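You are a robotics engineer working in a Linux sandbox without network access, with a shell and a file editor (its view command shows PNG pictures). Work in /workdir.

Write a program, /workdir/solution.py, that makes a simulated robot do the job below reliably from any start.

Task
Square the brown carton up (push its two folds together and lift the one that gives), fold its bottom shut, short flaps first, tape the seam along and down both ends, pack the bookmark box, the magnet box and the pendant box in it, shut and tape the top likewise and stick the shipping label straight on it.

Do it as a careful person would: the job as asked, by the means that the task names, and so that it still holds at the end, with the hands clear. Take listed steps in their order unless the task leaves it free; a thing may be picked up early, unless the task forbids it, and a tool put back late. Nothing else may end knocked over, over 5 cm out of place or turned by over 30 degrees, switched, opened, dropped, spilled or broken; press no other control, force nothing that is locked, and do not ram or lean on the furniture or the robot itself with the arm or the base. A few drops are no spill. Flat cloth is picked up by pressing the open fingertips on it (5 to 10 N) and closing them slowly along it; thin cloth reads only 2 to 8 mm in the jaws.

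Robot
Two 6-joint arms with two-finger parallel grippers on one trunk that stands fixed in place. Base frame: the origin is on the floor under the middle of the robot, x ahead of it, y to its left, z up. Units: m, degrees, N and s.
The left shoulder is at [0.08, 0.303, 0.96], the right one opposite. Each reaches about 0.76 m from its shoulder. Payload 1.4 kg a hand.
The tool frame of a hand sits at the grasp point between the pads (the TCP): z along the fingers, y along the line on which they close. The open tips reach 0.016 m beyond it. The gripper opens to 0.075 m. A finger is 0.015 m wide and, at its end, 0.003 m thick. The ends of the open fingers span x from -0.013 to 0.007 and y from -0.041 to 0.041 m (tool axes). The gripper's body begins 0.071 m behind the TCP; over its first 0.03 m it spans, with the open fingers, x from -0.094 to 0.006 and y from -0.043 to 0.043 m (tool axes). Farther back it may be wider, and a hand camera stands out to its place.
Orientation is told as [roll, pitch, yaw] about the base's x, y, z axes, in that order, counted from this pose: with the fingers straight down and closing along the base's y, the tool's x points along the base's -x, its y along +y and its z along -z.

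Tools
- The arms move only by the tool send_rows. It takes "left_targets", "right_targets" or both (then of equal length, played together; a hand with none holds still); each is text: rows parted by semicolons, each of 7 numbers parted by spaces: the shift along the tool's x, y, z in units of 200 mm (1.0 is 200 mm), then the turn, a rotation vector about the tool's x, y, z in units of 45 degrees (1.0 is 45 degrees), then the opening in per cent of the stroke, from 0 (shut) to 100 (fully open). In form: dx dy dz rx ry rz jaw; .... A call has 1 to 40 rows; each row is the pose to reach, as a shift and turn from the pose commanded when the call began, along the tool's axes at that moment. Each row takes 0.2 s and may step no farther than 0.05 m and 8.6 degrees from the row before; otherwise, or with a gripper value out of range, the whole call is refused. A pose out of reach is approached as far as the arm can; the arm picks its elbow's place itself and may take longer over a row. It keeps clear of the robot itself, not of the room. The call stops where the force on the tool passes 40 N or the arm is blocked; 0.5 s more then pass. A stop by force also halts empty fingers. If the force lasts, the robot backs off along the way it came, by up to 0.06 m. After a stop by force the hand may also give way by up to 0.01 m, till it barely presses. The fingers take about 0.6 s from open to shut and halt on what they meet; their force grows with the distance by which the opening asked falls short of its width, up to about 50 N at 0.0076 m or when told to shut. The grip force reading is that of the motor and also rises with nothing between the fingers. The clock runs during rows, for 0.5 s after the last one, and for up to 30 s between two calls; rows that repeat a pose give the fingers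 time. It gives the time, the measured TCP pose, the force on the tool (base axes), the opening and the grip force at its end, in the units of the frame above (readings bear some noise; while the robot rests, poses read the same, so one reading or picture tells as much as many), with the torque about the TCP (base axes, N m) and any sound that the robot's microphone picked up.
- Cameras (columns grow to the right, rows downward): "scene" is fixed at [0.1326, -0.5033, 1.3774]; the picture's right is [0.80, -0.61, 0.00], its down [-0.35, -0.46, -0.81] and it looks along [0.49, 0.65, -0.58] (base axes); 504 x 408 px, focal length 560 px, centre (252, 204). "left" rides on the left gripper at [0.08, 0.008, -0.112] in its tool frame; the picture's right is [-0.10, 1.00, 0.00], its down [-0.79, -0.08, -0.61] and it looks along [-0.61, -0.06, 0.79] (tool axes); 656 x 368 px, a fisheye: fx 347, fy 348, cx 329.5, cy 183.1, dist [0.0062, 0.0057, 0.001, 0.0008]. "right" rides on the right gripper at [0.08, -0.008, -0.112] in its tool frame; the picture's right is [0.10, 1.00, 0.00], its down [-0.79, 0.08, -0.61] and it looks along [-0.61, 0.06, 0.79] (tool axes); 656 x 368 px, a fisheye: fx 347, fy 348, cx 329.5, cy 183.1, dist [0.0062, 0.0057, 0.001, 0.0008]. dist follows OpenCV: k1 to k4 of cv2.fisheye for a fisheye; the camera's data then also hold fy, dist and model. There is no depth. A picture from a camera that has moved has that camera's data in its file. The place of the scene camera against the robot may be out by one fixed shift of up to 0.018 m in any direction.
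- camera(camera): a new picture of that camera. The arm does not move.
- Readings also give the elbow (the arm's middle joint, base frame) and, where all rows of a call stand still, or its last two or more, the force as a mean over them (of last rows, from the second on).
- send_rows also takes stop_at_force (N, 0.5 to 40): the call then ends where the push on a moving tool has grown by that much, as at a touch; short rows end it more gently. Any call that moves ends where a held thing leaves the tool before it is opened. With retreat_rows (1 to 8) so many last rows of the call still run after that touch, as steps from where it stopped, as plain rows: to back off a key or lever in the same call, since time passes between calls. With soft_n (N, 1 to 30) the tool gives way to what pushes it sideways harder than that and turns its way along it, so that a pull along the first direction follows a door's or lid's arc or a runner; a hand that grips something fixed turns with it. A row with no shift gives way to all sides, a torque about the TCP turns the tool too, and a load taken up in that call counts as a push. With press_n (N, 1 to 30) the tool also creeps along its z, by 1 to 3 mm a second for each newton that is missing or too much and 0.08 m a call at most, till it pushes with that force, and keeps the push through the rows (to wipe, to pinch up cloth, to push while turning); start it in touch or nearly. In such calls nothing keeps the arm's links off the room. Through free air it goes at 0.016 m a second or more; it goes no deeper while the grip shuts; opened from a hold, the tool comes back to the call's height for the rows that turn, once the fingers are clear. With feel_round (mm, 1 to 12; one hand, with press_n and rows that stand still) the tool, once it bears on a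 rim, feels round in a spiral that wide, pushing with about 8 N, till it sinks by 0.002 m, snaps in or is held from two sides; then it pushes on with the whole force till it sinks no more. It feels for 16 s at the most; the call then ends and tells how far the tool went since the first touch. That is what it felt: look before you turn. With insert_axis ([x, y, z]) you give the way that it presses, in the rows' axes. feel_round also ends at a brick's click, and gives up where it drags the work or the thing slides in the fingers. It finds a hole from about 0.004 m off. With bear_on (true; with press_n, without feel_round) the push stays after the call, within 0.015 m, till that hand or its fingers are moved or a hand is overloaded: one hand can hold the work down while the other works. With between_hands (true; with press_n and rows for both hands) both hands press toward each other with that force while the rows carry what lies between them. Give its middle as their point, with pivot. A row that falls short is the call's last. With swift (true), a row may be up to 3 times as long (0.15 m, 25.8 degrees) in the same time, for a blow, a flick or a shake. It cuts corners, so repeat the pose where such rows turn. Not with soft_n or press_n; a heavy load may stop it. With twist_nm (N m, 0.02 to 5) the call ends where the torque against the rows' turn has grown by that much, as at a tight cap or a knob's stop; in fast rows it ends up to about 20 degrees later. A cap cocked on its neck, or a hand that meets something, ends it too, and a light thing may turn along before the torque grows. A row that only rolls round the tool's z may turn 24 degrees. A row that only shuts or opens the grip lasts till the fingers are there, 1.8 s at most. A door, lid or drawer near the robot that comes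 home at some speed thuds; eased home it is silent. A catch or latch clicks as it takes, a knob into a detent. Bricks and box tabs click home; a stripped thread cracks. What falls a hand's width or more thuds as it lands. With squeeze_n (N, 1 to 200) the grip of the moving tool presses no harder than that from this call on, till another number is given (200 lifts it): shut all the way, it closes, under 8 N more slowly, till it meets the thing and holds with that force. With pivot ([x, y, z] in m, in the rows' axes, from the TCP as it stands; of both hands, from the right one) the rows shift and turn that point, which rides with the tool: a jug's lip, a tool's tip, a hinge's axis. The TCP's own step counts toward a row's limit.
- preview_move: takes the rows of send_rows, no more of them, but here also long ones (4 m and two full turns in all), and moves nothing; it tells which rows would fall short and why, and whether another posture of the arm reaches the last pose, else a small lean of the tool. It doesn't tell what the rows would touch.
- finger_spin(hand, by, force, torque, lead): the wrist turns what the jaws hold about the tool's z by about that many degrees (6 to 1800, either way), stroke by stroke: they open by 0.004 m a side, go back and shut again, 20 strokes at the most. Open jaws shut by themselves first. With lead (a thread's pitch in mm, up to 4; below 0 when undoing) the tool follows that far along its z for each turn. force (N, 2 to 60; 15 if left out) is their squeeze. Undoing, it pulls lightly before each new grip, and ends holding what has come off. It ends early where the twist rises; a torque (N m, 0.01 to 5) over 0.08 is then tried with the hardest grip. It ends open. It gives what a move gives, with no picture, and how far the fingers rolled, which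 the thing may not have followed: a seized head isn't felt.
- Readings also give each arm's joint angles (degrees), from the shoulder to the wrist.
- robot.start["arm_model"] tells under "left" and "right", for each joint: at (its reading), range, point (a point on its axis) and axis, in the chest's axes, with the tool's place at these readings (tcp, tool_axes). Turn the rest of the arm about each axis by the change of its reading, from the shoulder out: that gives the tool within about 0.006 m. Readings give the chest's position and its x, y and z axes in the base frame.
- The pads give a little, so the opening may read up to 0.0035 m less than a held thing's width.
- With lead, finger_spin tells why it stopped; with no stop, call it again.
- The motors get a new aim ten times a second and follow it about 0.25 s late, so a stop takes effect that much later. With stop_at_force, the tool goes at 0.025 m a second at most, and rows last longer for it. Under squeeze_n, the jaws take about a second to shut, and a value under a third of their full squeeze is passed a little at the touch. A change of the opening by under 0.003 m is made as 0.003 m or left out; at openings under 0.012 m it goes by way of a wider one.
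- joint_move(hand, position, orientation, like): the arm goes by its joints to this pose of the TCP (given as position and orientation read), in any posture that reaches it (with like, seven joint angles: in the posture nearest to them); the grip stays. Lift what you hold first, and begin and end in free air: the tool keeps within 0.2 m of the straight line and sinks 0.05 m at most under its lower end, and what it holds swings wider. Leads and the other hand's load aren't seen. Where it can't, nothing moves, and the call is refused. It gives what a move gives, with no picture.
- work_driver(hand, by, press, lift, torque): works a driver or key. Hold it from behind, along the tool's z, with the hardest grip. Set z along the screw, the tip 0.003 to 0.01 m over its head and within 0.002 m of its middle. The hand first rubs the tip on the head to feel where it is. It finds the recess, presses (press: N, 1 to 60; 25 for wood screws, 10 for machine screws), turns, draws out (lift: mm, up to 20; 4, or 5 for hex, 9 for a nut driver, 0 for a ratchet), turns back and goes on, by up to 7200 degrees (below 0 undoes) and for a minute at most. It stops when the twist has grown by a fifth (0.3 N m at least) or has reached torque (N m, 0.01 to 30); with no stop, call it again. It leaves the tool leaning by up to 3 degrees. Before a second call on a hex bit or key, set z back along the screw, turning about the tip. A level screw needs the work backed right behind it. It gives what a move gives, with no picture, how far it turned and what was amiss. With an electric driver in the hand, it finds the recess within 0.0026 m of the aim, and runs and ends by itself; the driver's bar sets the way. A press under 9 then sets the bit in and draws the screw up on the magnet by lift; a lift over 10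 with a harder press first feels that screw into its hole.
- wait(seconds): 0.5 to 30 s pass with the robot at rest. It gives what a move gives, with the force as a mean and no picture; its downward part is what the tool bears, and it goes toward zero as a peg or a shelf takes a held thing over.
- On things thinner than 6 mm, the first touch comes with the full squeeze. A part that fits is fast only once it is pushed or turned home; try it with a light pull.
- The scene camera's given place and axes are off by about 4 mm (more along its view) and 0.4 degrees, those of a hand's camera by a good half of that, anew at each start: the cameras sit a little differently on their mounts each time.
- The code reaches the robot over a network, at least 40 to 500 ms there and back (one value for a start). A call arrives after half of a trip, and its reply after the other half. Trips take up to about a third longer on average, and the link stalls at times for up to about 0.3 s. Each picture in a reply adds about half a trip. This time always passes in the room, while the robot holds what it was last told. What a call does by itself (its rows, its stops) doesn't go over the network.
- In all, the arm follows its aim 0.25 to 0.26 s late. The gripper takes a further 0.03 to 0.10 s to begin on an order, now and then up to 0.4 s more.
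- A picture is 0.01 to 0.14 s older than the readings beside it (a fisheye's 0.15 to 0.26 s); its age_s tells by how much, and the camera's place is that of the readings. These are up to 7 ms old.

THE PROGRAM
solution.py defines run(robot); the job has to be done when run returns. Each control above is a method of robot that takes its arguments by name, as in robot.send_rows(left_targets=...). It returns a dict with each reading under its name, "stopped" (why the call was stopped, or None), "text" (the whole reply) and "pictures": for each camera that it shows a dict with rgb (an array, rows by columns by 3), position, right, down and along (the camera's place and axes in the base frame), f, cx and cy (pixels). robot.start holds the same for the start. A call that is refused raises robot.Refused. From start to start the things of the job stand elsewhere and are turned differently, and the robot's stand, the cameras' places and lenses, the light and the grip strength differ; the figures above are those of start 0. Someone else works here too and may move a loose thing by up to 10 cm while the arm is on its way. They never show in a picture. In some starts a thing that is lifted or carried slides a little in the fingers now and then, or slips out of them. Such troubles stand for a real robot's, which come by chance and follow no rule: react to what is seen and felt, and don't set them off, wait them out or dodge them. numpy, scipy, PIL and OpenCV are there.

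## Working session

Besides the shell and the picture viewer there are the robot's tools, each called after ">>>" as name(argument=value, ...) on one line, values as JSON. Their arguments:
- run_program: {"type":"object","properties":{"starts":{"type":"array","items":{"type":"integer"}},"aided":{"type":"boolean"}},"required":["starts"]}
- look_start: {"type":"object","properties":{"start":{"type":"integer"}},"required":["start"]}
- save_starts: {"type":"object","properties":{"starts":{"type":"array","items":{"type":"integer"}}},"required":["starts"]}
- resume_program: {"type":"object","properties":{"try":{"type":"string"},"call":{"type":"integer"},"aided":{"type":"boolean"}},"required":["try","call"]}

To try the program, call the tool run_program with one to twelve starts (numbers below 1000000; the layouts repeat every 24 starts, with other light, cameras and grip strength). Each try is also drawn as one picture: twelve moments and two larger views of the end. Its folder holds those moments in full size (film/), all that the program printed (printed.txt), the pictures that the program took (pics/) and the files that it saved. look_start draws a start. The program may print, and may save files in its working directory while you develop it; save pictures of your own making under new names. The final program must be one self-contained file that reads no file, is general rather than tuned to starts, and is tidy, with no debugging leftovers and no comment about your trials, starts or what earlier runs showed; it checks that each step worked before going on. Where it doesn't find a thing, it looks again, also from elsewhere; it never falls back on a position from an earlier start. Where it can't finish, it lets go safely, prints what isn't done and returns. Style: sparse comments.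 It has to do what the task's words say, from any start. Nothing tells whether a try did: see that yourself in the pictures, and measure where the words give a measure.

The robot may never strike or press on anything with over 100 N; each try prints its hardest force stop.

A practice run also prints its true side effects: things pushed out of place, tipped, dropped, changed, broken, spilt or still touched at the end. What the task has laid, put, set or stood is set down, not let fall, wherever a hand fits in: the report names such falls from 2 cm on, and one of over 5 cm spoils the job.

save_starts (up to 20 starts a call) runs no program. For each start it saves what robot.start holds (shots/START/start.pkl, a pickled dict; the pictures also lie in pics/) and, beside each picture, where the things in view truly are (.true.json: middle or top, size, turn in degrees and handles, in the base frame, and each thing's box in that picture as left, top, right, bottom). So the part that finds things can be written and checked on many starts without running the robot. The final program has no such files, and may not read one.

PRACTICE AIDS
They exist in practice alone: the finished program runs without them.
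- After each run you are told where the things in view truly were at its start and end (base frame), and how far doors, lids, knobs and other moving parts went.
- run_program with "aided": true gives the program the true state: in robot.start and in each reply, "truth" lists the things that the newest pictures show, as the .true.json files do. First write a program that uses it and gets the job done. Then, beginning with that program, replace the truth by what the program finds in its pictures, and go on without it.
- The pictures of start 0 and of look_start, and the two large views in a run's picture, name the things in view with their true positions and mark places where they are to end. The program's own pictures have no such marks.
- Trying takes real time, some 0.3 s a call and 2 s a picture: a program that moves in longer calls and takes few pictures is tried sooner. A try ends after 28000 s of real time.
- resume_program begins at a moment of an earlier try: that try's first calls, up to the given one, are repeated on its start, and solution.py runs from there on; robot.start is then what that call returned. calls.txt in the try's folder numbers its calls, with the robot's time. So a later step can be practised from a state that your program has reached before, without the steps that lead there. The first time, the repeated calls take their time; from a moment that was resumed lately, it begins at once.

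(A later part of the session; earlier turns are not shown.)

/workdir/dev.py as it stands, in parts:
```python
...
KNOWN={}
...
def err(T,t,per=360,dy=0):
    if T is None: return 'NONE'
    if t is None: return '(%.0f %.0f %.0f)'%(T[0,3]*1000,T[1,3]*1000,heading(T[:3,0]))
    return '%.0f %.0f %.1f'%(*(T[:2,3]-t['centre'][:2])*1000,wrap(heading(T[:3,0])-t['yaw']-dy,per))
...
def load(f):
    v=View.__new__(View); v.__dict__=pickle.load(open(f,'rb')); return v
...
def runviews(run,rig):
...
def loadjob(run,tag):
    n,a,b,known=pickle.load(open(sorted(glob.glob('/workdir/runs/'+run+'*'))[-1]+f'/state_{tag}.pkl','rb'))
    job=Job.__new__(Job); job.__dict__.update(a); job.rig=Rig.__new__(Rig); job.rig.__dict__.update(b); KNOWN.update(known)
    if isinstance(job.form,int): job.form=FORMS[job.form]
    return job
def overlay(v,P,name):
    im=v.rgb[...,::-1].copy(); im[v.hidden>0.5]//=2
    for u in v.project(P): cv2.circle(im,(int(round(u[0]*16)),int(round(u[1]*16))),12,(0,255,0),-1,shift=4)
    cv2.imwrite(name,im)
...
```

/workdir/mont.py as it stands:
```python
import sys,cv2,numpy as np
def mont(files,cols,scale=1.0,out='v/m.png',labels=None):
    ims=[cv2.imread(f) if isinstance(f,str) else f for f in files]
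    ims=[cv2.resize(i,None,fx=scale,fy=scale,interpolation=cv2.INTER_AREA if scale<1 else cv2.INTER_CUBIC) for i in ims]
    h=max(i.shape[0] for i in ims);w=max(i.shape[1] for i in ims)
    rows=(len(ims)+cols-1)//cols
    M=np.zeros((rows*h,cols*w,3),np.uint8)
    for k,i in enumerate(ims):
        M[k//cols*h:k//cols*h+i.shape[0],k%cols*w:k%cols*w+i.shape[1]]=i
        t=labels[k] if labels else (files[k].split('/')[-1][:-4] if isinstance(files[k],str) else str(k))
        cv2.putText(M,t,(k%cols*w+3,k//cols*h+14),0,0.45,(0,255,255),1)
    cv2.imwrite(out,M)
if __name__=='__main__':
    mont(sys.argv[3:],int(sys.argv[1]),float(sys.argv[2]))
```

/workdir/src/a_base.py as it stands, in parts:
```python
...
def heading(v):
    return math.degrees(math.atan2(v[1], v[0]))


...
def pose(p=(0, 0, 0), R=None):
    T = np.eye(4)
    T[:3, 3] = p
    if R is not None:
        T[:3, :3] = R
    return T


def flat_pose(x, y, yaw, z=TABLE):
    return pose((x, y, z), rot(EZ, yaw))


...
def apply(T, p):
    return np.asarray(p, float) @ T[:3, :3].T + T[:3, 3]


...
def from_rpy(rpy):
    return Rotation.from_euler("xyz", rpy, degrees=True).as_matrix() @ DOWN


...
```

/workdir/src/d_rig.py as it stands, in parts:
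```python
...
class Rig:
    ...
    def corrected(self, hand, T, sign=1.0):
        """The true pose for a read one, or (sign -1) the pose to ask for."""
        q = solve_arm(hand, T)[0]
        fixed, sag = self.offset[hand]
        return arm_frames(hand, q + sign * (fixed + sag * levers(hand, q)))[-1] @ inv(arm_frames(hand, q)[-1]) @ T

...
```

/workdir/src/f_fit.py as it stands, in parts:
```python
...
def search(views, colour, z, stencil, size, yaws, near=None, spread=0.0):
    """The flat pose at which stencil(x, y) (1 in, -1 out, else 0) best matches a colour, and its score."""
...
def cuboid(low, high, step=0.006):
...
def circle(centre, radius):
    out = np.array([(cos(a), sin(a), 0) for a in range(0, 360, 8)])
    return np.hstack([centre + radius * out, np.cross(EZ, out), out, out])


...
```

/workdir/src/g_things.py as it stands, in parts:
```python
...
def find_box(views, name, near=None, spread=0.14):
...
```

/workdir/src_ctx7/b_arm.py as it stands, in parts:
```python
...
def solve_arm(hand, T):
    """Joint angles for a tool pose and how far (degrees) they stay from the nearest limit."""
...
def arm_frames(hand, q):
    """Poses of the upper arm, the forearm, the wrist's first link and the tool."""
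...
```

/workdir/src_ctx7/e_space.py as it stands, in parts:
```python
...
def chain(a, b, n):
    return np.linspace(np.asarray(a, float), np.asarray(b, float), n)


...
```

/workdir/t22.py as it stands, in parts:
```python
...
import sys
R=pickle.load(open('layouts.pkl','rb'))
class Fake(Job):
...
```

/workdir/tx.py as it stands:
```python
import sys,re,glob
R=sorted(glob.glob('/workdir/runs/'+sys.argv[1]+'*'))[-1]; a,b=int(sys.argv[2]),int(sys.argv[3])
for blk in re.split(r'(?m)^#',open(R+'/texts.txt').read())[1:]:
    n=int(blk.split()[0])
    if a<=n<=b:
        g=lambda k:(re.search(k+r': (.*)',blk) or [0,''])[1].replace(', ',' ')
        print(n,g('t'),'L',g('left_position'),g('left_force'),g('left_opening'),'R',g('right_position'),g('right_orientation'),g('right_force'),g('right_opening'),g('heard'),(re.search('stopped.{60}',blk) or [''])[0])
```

View /workdir/v/m.png

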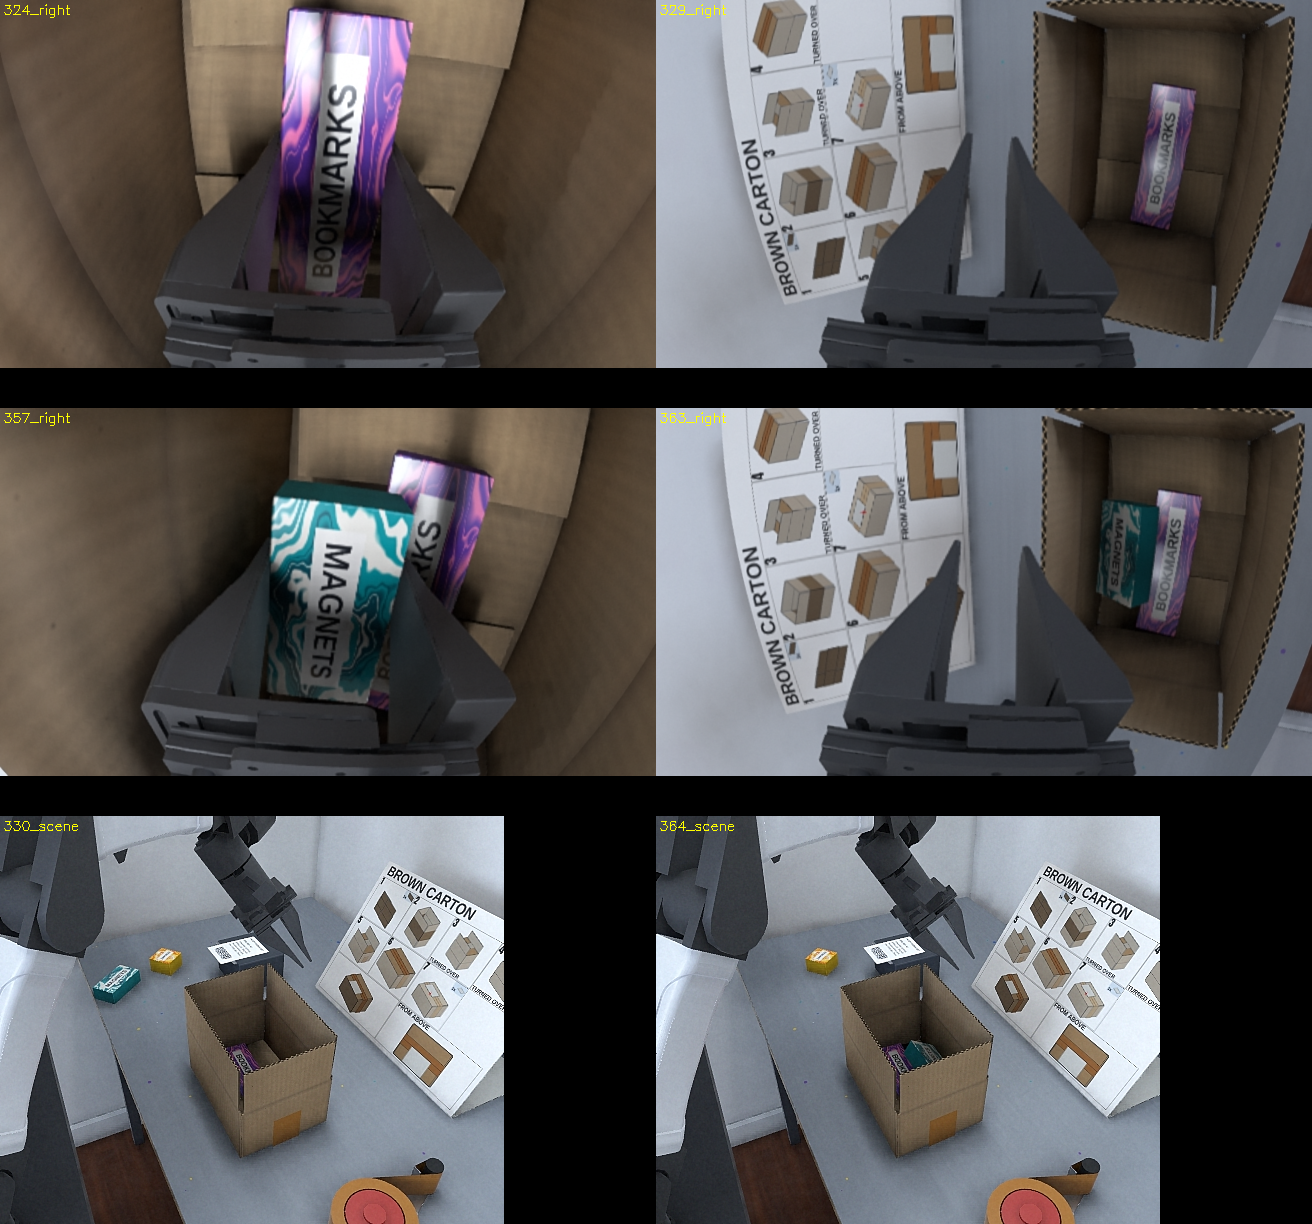

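```bash
cd /workdir && cat > t33.py <<'E'
from dev import *
import re
job=loadjob('063_start12',7); rig=job.rig; C=job.carton
print(C[:3,3],heading(C[:3,0]))
txt=open('runs/063_start12/texts.txt').read()
for n in (288,320):
    blk=re.search(r'(?ms)^#%d .*?(?=^#)'%n,txt)[0]
    g=lambda k:eval(re.search(k+r': (.*)',blk)[1])
    T=rig.corrected('right',pose(g('right_position'),from_rpy(g('right_orientation'))))
    q=solve_arm('right',T)[0]; W=arm_frames('right',q)[2]
    print(n,q.round(1),'tcp in C',apply(inv(C),T[:3,3]), 'axes in C',(C[:3,:3].T@T[:3,:3]).round(2).tolist())
    print(' wrist centre in C',apply(inv(C),apply(W,(0,0,-WRIST))))
    for name,P in (('far',chain((-0.11,0.073,0.179),(0.05,0.073,0.179),9)),('near',chain((-0.11,-0.073,0.179),(0.11,-0.073,0.179),9)),('left',chain((-0.107,-0.07,0.175),(-0.107,0.07,0.175),5))):
        print(' ',name,((apply(inv(W),apply(C,P))+(0,0,WRIST))*1000).round().astype(int).tolist())
E
python3 t33.py; python3 - <<'E'
import cv2
im=cv2.imread('/workdir/runs/063_start12/film/09_581s.png'); print(im.shape)
E
```

```text
[ 0.45 -0.13  0.74] -92.07863755869111
288 [ 28.6  55.9  67.9  63.3  88.9 -59.9] tcp in C [-0.002 -0.001  0.045] axes in C [[1.0, 0.01, 0.05], [0.01, -0.99, -0.12], [0.05, 0.12, -0.99]]
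 wrist centre in C [-0.054  0.018  0.208]
  far [[79, 20, -19], [69, 3, -20], [59, -14, -22], [49, -31, -23], [39, -49, -24], [29, -66, -25], [19, -83, -27], [9, -100, -28], [-1, -117, -29]]
  near [[-45, 95, -35], [-59, 71, -36], [-73, 47, -38], [-87, 24, -40], [-101, 0, -42], [-115, -24, -43], [-129, -47, -45], [-143, -71, -47], [-156, -95, -49]]
  left [[-44, 91, -39], [-14, 73, -35], [16, 55, -31], [46, 37, -27], [76, 19, -24]]
320 [ 30.2  45.8  85.4  40.  104.1 -57.9] tcp in C [0.012 0.033 0.06 ] axes in C [[0.99, 0.0, 0.13], [-0.03, -0.97, 0.25], [0.12, -0.26, -0.96]]
 wrist centre in C [-0.053 -0.008  0.214]
  far [[92, 5, -50], [82, -12, -48], [71, -29, -47], [61, -46, -45], [50, -63, -43], [40, -80, -42], [29, -96, -40], [19, -113, -38], [8, -130, -37]]
  near [[-30, 83, -31], [-44, 60, -29], [-59, 36, -27], [-73, 13, -24], [-88, -10, -22], [-102, -33, -20], [-117, -57, -18], [-131, -80, -16], [-146, -103, -13]]
  left [[-29, 79, -35], [0, 60, -40], [29, 41, -44], [58, 23, -49], [88, 4, -53]]
(400, 640, 3)
```

```bash
cd /workdir && python3 mont.py 2 1.3 runs/063_start12/film/09_581s.png runs/063_start12/film/10_686s.png runs/063_start12/film/11_785s.png runs/063_start12/film/04_295s.png
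```

```text
(no output)
```

View /workdir/v/m.png

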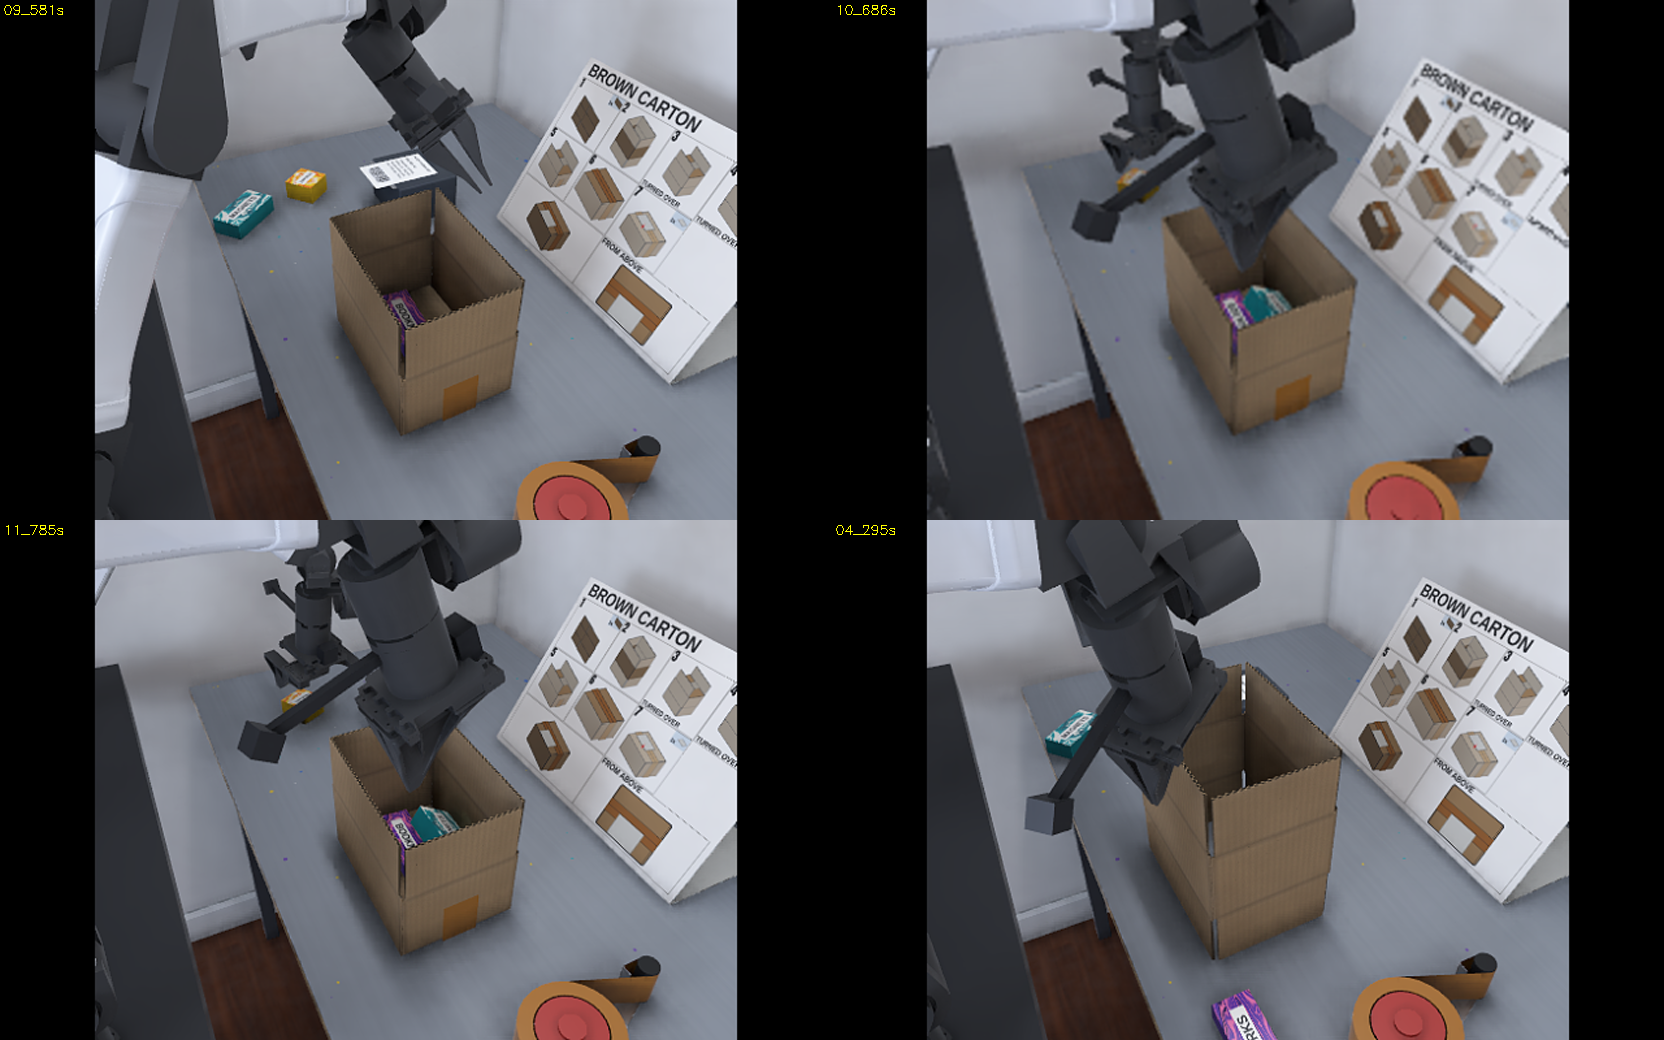

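```bash
cd /workdir && cat > t34.py <<'E'
from dev import *
job=loadjob('063_start12',8); rig=job.rig
t=KNOWN['pendant box']; print(t['centre'],t['yaw'],err(job.boxes['pendant'],t,90))
size=BOXES['pendant'][1]; E=cuboid(size*(-.5,-.5,0),size*(.5,.5,1),0.004)[:,:3]
near=job.boxes['pendant'][:3,3]; i=0
for name,v in runviews('063_start12',rig):
    if name in('372_left','380_left','389_left','392_left','401_left','412_left'):
        T=find_box([v],'pendant',near)
        print(name,err(T,t,90), v.T[:3,3], solve_arm('left',rig.at['left'])[0].round())
        overlay(v,apply(T,E) if T is not None else np.zeros((0,3)),f'v/a{name}.png')
E
python3 t34.py; python3 mont.py 2 1 v/a3[789]*_left.png v/a4[01]*_left.png; python3 tx.py 063_start12 368 378
```

```text
[0.451, 0.324, 0.757] -140.0 -2 -4 -0.9
      box pendant 1 0.40 [ 7.5 -1.5  2. ] 1.00
372_left -6 -7 -1.2 [0.349 0.283 0.989] [-4. 32. 87. 61. 90. 21.]
      box pendant 1 0.34 [-3. -9. -9.] 0.90
380_left -5 -8 -2.6 [0.38  0.377 0.998] [  5.  29.  94.  58. 100. -49.]
      box pendant 1 0.22 [  0. -36.   0.] 0.00
389_left NONE [0.439 0.364 0.987] [  9.  42.  80.  67. 104. -60.]
      box pendant 1 0.44 [  9. -12.   6.] 1.00
392_left -7 -8 -5.8 [0.269 0.352 0.998] [ 10.   2. 124.  38. 107. -34.]
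      box pendant 1 0.22 [  0. -36.   0.] 0.00
401_left NONE [0.435 0.362 0.986] [  9.  41.  81.  66. 104. -60.]
      box pendant 1 0.32 [1.5 0.  1. ] 0.96
412_left -11 -6 -10.2 [0.429 0.376 1.006] [  7.  35.  84.  66. 101. -64.]
368 734.6 L [0.4484 0.3235 0.7683] [2.4 0.0 4.3] 0.0586 R [0.3791 -0.2719 1.038] [-0.5 -21.6 5.1] [-1.3 -0.3 -1.2] 0.0  
369 736.9 L [0.4486 0.3235 0.7685] [-0.3 0.3 0.2] 0.0745 R [0.3791 -0.2719 1.038] [-0.5 -21.6 5.1] [-0.5 -0.6 -1.1] 0.0  
370 738.1 L [0.4481 0.3232 0.8256] [0.9 -0.5 -1.5] 0.0745 R [0.3791 -0.2719 1.038] [-0.5 -21.6 5.1] [-1.3 -0.1 -1.1] 0.0  
371 741.8 L [0.445 0.3301 0.8829] [-0.7 0.9 -1.5] 0.0745 R [0.3791 -0.2719 1.038] [-0.5 -21.6 5.1] [-0.7 -0.4 -0.9] 0.0  
372 742.9 L [0.4461 0.3296 0.8838] [-1.7 0.3 -0.3] 0.0745 R [0.3791 -0.2719 1.038] [-0.5 -21.6 5.1] [-0.8 -0.1 -1.9] 0.0  
374 744.3 L [0.445 0.3243 0.8229] [-2.5 1.1 1.4] 0.0745 R [0.3791 -0.272 1.038] [-0.5 -21.6 5.1] [-0.3 -0.3 -1.3] 0.0  
375 747.1 L [0.4468 0.325 0.7834] [-0.1 -0.8 3.0] 0.0745 R [0.3791 -0.2718 1.0379] [-0.5 -21.6 5.1] [0.9 -0.4 0.1] 0.0  stopped in row 7 (left hand): the force on the tool changed by as m
376 748.4 L [0.447 0.3249 0.7831] [-0.5 0.0 5.3] 0.0743 R [0.3791 -0.2718 1.0379] [-0.5 -21.6 5.1] [0.4 -0.3 0.0] 0.0  
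377 749.4 L [0.4448 0.3242 0.8288] [0.6 0.1 -0.6] 0.0745 R [0.3791 -0.2718 1.0379] [-0.5 -21.6 5.1] [-0.1 -1.0 0.7] 0.0  
378 752.7 L [0.4449 0.3241 0.8288] [-0.3 -0.3 -0.8] 0.0745 R [0.3792 -0.2725 1.0384] [-0.7 -21.8 5.0] [0.8 0.5 1.6] 0.0  
```

View /workdir/v/m.png

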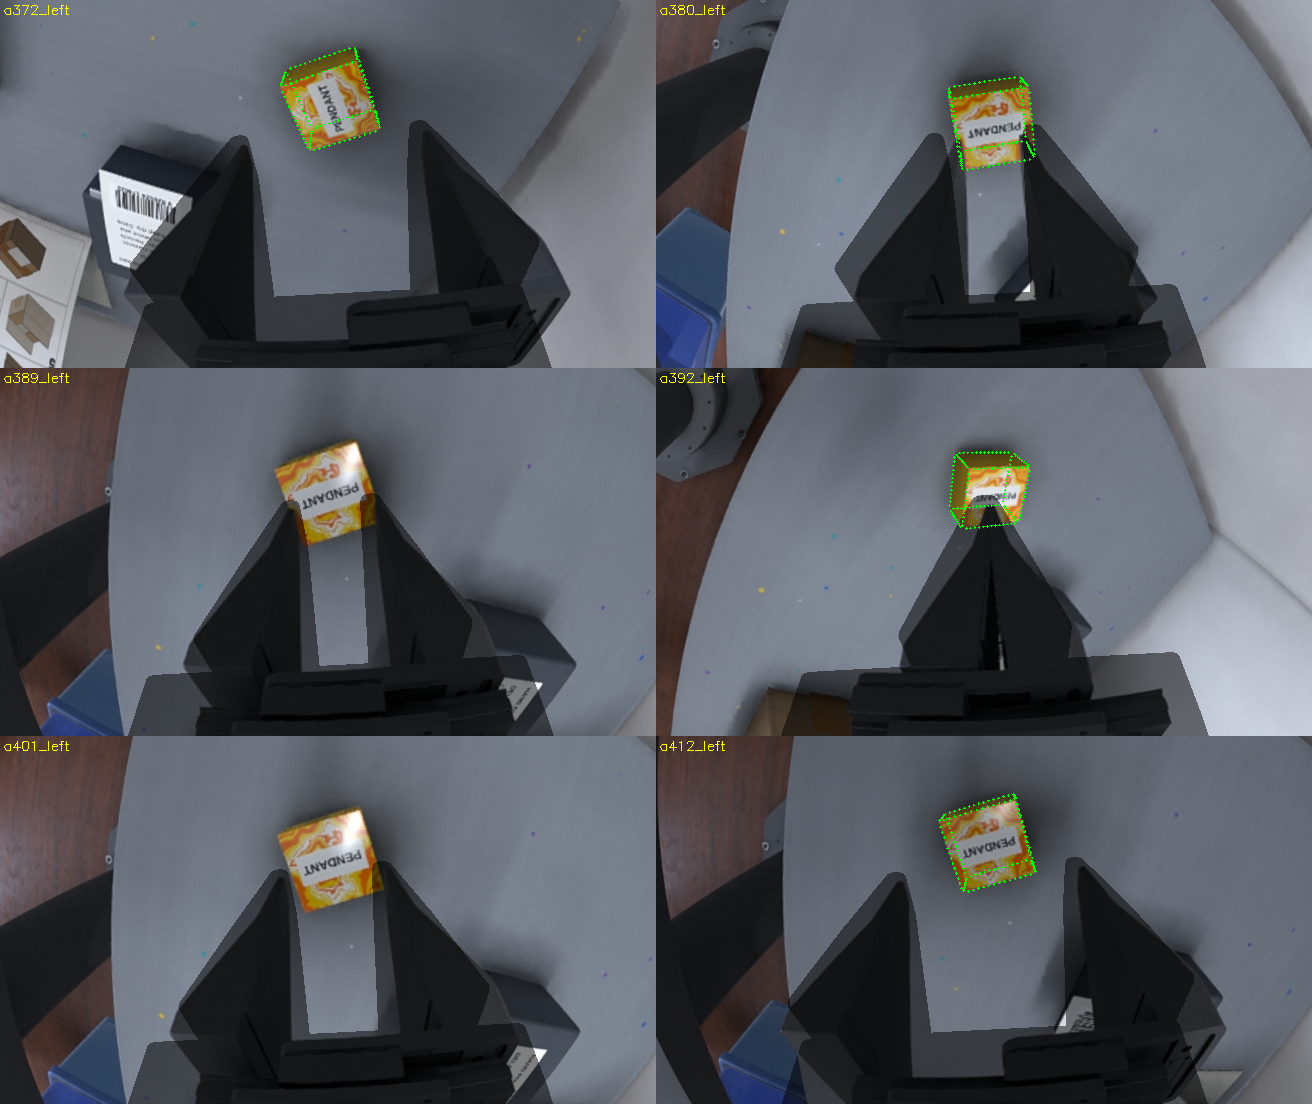

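```bash
cd /workdir
cat > t35.py <<'E'
from dev import *
R=pickle.load(open('layouts.pkl','rb'))
def draw(L,n):
    im=np.full((300,330,3),255,np.uint8)
    f=lambda P:np.array([(165-p[1]*230,270-p[0]*300*0.9) for p in P]).astype(np.int32)
    f=lambda P:np.array([(140-p[1]*250,270-p[0]*250) for p in P]).astype(np.int32)
    def rect(T,hx,hy,c,o=(0,0)): cv2.polylines(im,[f(apply(T,[(o[0]+a*hx,o[1]+b*hy,0) for a,b in((1,1),(1,-1),(-1,-1),(-1,1))]))],True,c,1,cv2.LINE_AA)
    for k,c in zip(BOXES,((200,0,200),(150,150,0),(0,160,255))): rect(L['boxes'][k],*BOXES[k][1][:2]/2,c)
    rect(L['carton'],0.185,0.126,(40,80,140),(0.075,0)); rect(L['label'],0.06,0.059,(0,0,0),(0.026,0)); rect(flat_pose(0.43,-0.13,-89),HALF_L,HALF_W,(200,200,200))
    if L['gun'] is not None:
        for c,h in GUN_PARTS: rect(L['gun'],h[0],h[1],(0,0,255),c[:2])
    cv2.polylines(im,[f(apply(L['edge'],[(0,-0.7,0),(0,0.7,0)]))],False,(120,120,120),1)
    for s in(-1,1):
        c=f([(0.06,0.3*s)])[0]; cv2.circle(im,tuple(int(x) for x in c),3,(0,0,0),-1); cv2.circle(im,tuple(int(x) for x in c),int(0.5*250),(220,230,220),1)
    cv2.putText(im,str(n),(5,15),0,0.6,(0,0,0),1); return im[40:285]
ims=[draw(R[n],n) for n in range(24)]
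for n,im in enumerate(ims): cv2.putText(im,str(n),(5,15),0,0.6,(0,0,0),1)
cv2.imwrite('v/m.png',np.vstack([np.hstack(ims[i:i+6]) for i in range(0,24,6)]))
E
python3 t35.py
```

```text
(no output)
```

View /workdir/v/m.png

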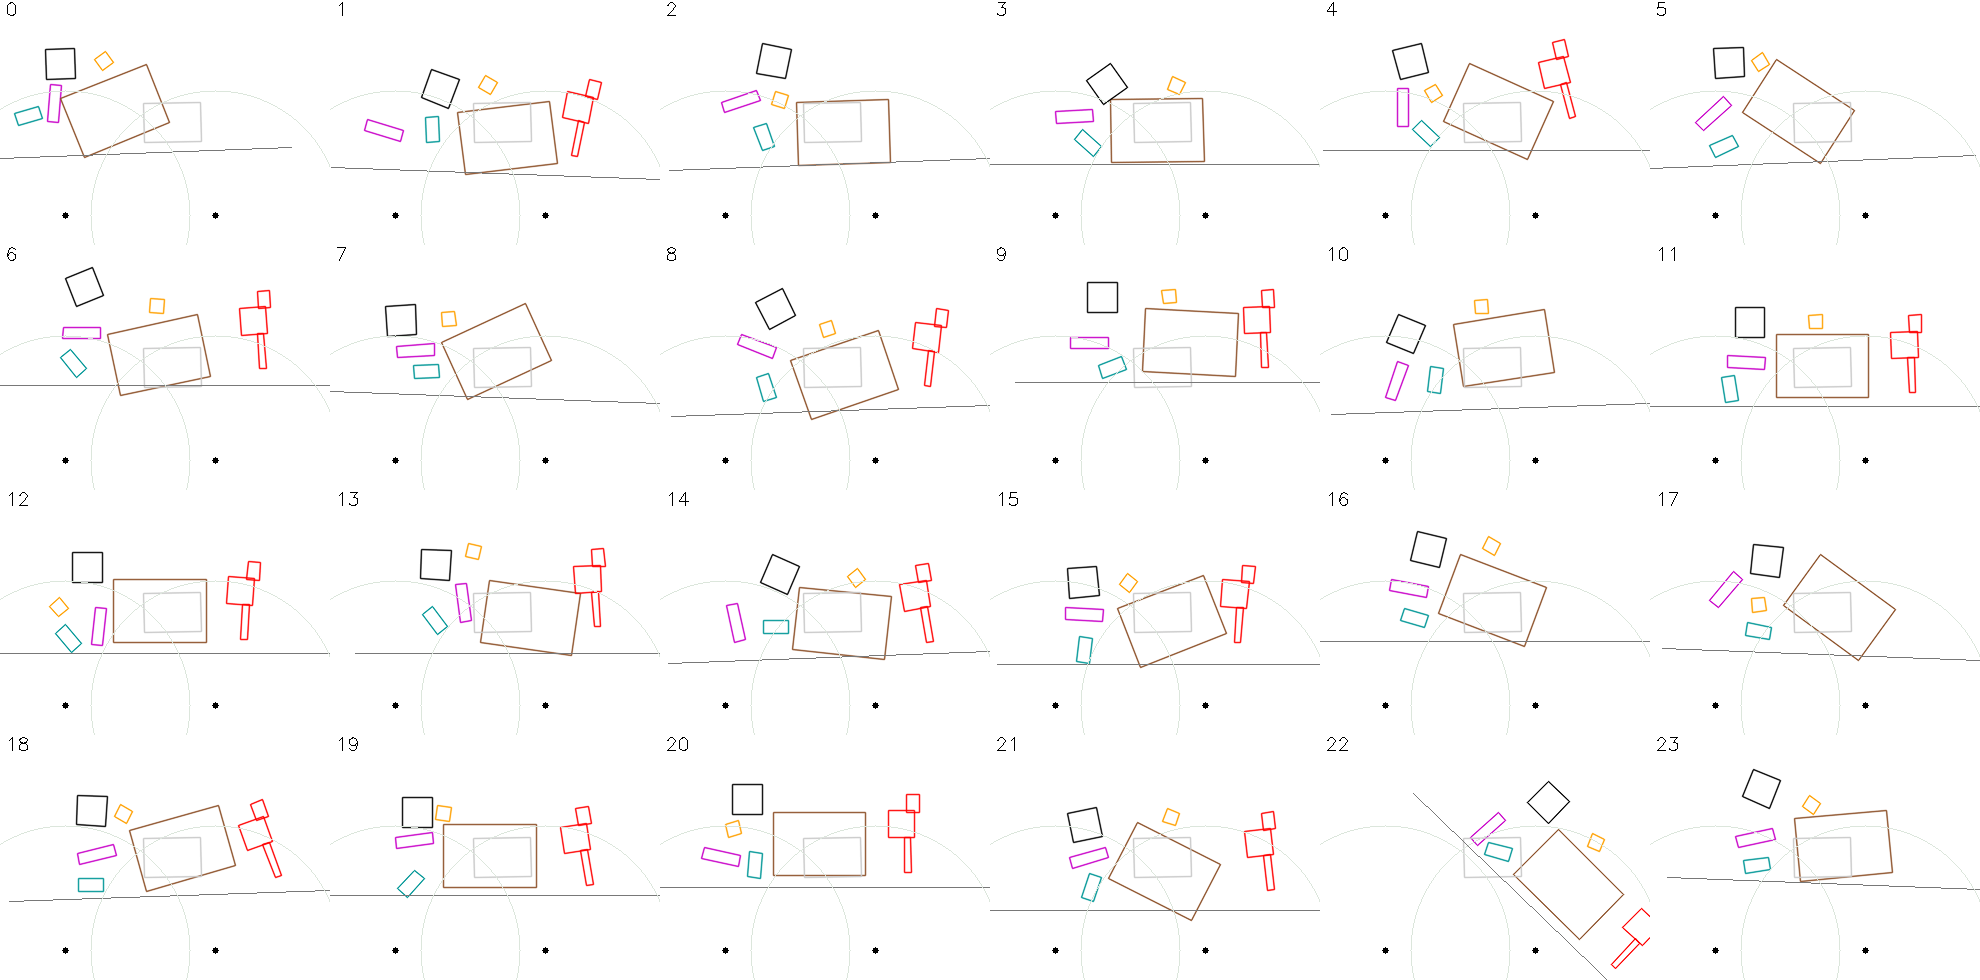

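```bash
cd /workdir && grep -n "SLIPPED\|left the tool\|leaves the tool\|no longer\|out of the f" runs/0[456]*/log.txt runs/0[456]*/texts.txt | cut -c1-260 | head -20; ls runs | tail -22 | tr '\n' ' '
```

```text
runs/061_start1/log.txt:26:   !#269 {'heard': 'thud', 'stopped in row 27 (right hand)': 'the held thing left the tool; the commanded pose is now the measured one', 'stopped': 'stopped in row 27 (right hand): the held thing left the tool
runs/063_start2/log.txt:74:   !#208 {'heard': 'thud', 'stopped in row 11 (right hand)': 'the held thing left the tool; the commanded pose is now the measured one', 'stopped': 'stopped in row 11 (right hand): the held thing left the tool
runs/063_start2/log.txt:75:  SLIPPED gun [ 0.494 -0.544  1.055]
runs/061_start1/texts.txt:963:stopped in row 27 (right hand): the held thing left the tool; the commanded pose is now the measured one
runs/063_start2/texts.txt:3017:stopped in row 11 (right hand): the held thing left the tool; the commanded pose is now the measured one
049_start1 050_start1 051_start1 052_start1 052_start9 053_start1 054_start1 055_start1 056_start1 057_start1 058_start1 059_start1 060_start1 061_start1 062_start2 062_start3 062_start6 063_start12 063_start2 063_start3 063_start6 063_start8 
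```

```bash
cd /workdir && python3 tx.py 063_start2 198 212 | cut -c1-230; sed -n 66,100p runs/063_start2/log.txt | cut -c1-200; python3 tx.py 061_start1 262 270 | cut -c1-230;  sed -n 26,40p runs/061_start1/log.txt | cut -c1-200; grep -n -i "slip\|slid" runs/06*/printed.txt | head
```

```text
198 368.6 L [0.3155 -0.0322 1.0055] [1.4 -1.0 1.4] 0.0 R [0.4843 -0.5696 0.8975] [4.0 1.9 -126.9] [-4.2 2.7 -0.1] 0.075  
199 369.7 L [0.3155 -0.0322 1.0055] [2.4 0.1 0.5] 0.0 R [0.4842 -0.5694 0.8973] [4.0 1.9 -126.9] [-3.1 1.8 -1.2] 0.075  
201 371.4 L [0.3155 -0.0322 1.0055] [2.0 -0.9 0.4] 0.0 R [0.467 -0.6025 0.8334] [3.9 1.5 -127.5] [-1.9 2.0 0.4] 0.05  
202 374.6 L [0.3155 -0.0322 1.0055] [1.2 -1.1 0.8] 0.0 R [0.4677 -0.6042 0.7728] [3.9 1.5 -127.5] [-1.1 -0.2 0.9] 0.05  
203 377.1 L [0.3155 -0.0322 1.0055] [1.1 -0.8 0.1] 0.0 R [0.4672 -0.6039 0.7704] [3.8 1.5 -127.2] [0.5 0.4 0.0] 0.0219  
204 379.1 L [0.3155 -0.0322 1.0055] [1.2 -1.2 0.3] 0.0 R [0.4685 -0.6033 0.8088] [3.9 1.7 -127.2] [3.6 -3.1 -4.7] 0.0219  
205 381.5 L [0.358 0.0125 1.0174] [-3.1 0.3 -0.4] 0.0 R [0.4686 -0.6032 0.8087] [3.9 1.7 -127.2] [2.9 -2.4 -4.3] 0.0219  
206 382.7 L [0.3583 0.0126 1.0174] [-2.0 0.1 -1.6] 0.0 R [0.4686 -0.6032 0.8088] [3.9 1.7 -127.2] [2.6 -2.8 -4.9] 0.0219  
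208 389.5 L [0.3583 0.0127 1.0175] [-1.0 -0.3 -0.8] 0.0 R [0.5128 -0.5315 1.069] [43.6 -15.8 -102.7] [-0.7 0.2 -0.1] 0.0 thud stopped in row 11 (right hand): the held thing left the tool; the c
209 391.0 L [0.3582 0.0127 1.0574] [-2.0 0.2 -0.7] 0.0 R [0.5133 -0.5317 1.1109] [44.0 -16.0 -102.9] [-3.7 1.6 -2.5] 0.0  
210 393.4 L [0.3678 0.2909 1.037] [1.9 -0.9 1.7] 0.0 R [0.5134 -0.5316 1.1112] [44.0 -16.0 -102.9] [-2.6 1.3 -2.0] 0.0  
211 396.0 L [0.3678 0.2909 1.0369] [1.1 0.2 1.7] 0.0 R [0.4814 -0.4504 0.9736] [19.2 6.7 -99.4] [-1.8 0.5 -0.6] 0.0  
212 397.1 L [0.3678 0.2909 1.0369] [1.2 -0.7 2.0] 0.0 R [0.4814 -0.4504 0.9736] [19.2 6.7 -99.4] [-2.1 0.5 -0.3] 0.0  
      fit left [-1.5 -5.6 -7.6 -0.  -0.5] 0.85
      fit right [-2.7  3.5 -0.5  0.  -1.2] 0.98
   carton true-in-frame [-14.   8. 126.] yaw 2.5 z-axis [ 1.   -0.04  0.  ] kb=47 fb=45 lb=87 lW=89 rb=87 | b -1 -18 -2.1 | m -2 -13 -2.1 | p -4 -17 -2.6 | gun -25 -15 -1.5
   cpu 4
== 4 done at call 197, 363 s
-- 5 taping its bottom 10:14:40
      fit left [ 4.  -2.4  0.8  0.  -1.6] 0.82
   steadying (0.0364, 80) [ -0.023  -0.031 -42.934  63.521 -24.196]
   !#208 {'heard': 'thud', 'stopped in row 11 (right hand)': 'the held thing left the tool; the commanded pose is now the measured one', 'stopped': 'stopped in row 11 (right hand): the held thing left
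  SLIPPED gun [ 0.494 -0.544  1.055]
Traceback (most recent call last):
  File "/workdir/dev.py", line 93, in devrun
  File "/workdir/src/m_job.py", line 372, in attempt
  File "/workdir/src/m_job.py", line 392, in <lambda>
  File "/workdir/src/m_job.py", line 257, in seal
  File "/workdir/src/l_gun.py", line 176, in tape
  File "/workdir/src/l_gun.py", line 78, in hold_gun
  File "/workdir/src/l_gun.py", line 73, in turn_gun
dev.Failed: the tape gun cannot be moved
[#213 397s] END | l p=[0.369 0.277 1.036] e=[ 2. -2.  1.] F=[ 1.2 -0.7  2. ] o=0.0 | r p=[ 0.463 -0.462  0.966] e=[ 1. -4.  1.] F=[-2.1  0.5 -0.3] o=0.0
   carton true-in-frame [-14.   8. 126.] yaw 2.5 z-axis [ 1.   -0.04  0.  ] kb=47 fb=45 lb=87 lW=89 rb=87 | b -1 -18 -2.1 | m -2 -13 -2.1 | p -4 -17 -2.6 | gun -32 -16 -0.1
262 516.3 L [0.2922 0.006 0.9804] [-0.1 0.4 0.9] 0.0 R [0.4163 -0.5669 0.8233] [0.4 0.0 -144.6] [0.1 -0.5 2.0] 0.05  
263 519.5 L [0.2922 0.006 0.9804] [-0.7 0.4 0.6] 0.0 R [0.4169 -0.5671 0.7662] [0.3 0.0 -144.5] [0.2 0.4 0.8] 0.05  
264 521.7 L [0.2922 0.006 0.9804] [0.0 0.2 1.3] 0.0 R [0.4173 -0.567 0.7658] [0.3 0.0 -144.5] [0.6 -1.5 2.5] 0.0218  
265 523.5 L [0.2922 0.006 0.9804] [0.0 2.0 0.0] 0.0 R [0.4187 -0.5689 0.8022] [0.1 0.1 -144.6] [-0.1 1.0 -4.5] 0.0218  
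266 525.2 L [0.2913 0.0032 0.9822] [-0.7 1.7 -1.2] 0.0 R [0.4187 -0.5689 0.8022] [0.1 0.1 -144.6] [0.4 -0.1 -5.2] 0.0218  
267 526.3 L [0.2912 0.0031 0.9822] [-0.2 2.7 -0.2] 0.0 R [0.4187 -0.5689 0.8022] [0.1 0.1 -144.6] [0.3 0.0 -4.9] 0.0218  
269 535.3 L [0.2912 0.0031 0.9822] [-0.3 1.5 -1.1] 0.0 R [0.3743 -0.3275 1.1712] [174.4 -67.8 -178.3] [0.5 -0.4 -1.3] 0.0 thud stopped in row 27 (right hand): the held thing left the tool; the c
270 537.5 L [0.4294 -0.0609 1.0242] [1.0 -0.4 0.6] 0.075 R [0.3743 -0.3277 1.1712] [174.4 -67.8 -178.3] [-0.8 0.4 -0.5] 0.0  
   !#269 {'heard': 'thud', 'stopped in row 27 (right hand)': 'the held thing left the tool; the commanded pose is now the measured one', 'stopped': 'stopped in row 27 (right hand): the held thing left
     roll [133.  21. 147.] [ 0.138 -0.693  5.3  ] 
     roll [ 86.  17. 154.] [ 0.232 -0.588  4.6  ] 
     roll [ 46.  18. 158.] [ 0.964 -1.149  5.6  ] 
     roll [  0.  19. 160.] [ 0.926 -0.45   5.6  ] 
     roll [ 89.   0. 197.] [ 1.164 -1.138  3.7  ] 
     roll [ 99.  14. 300.] [ 0.587 -1.57   3.6  ] 
   taped False kb=90 kt=2 fb=90 lb=90 lW=90 rb=90
      fit left [86.8 -0.1  2.4  0.  -0.7] 0.71
      fit right [-6.7  2.6 -0.1  0.  -0.7] 0.92
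      fit left [ 3.6 -1.2 -0.4  0.  -1.1] 0.73
      fit right [-6.8  2.9  0.3  0.  -1.3] 1.00
      fit left [ 3.9 -3.4 -0.1  0.  -0. ] 0.87
      fit right [-2.5  4.3  0.3  0.   0.1] 0.84
      tape left 8/8 [0.383 0.74  0.732 0.389]
```

```bash
cd /workdir && ls runs/063_start2/pics | tail -12 | tr '\n' ' '; python3 mont.py 2 1.2 runs/063_start2/film/11*.png runs/061_start1/film/11*.png
```

```text
225_right.json 225_right.png 226_scene.json 226_scene.png 229_right.json 229_right.png 236_left.json 236_left.png 243_right.json 243_right.png 244_scene.json 244_scene.png 
```

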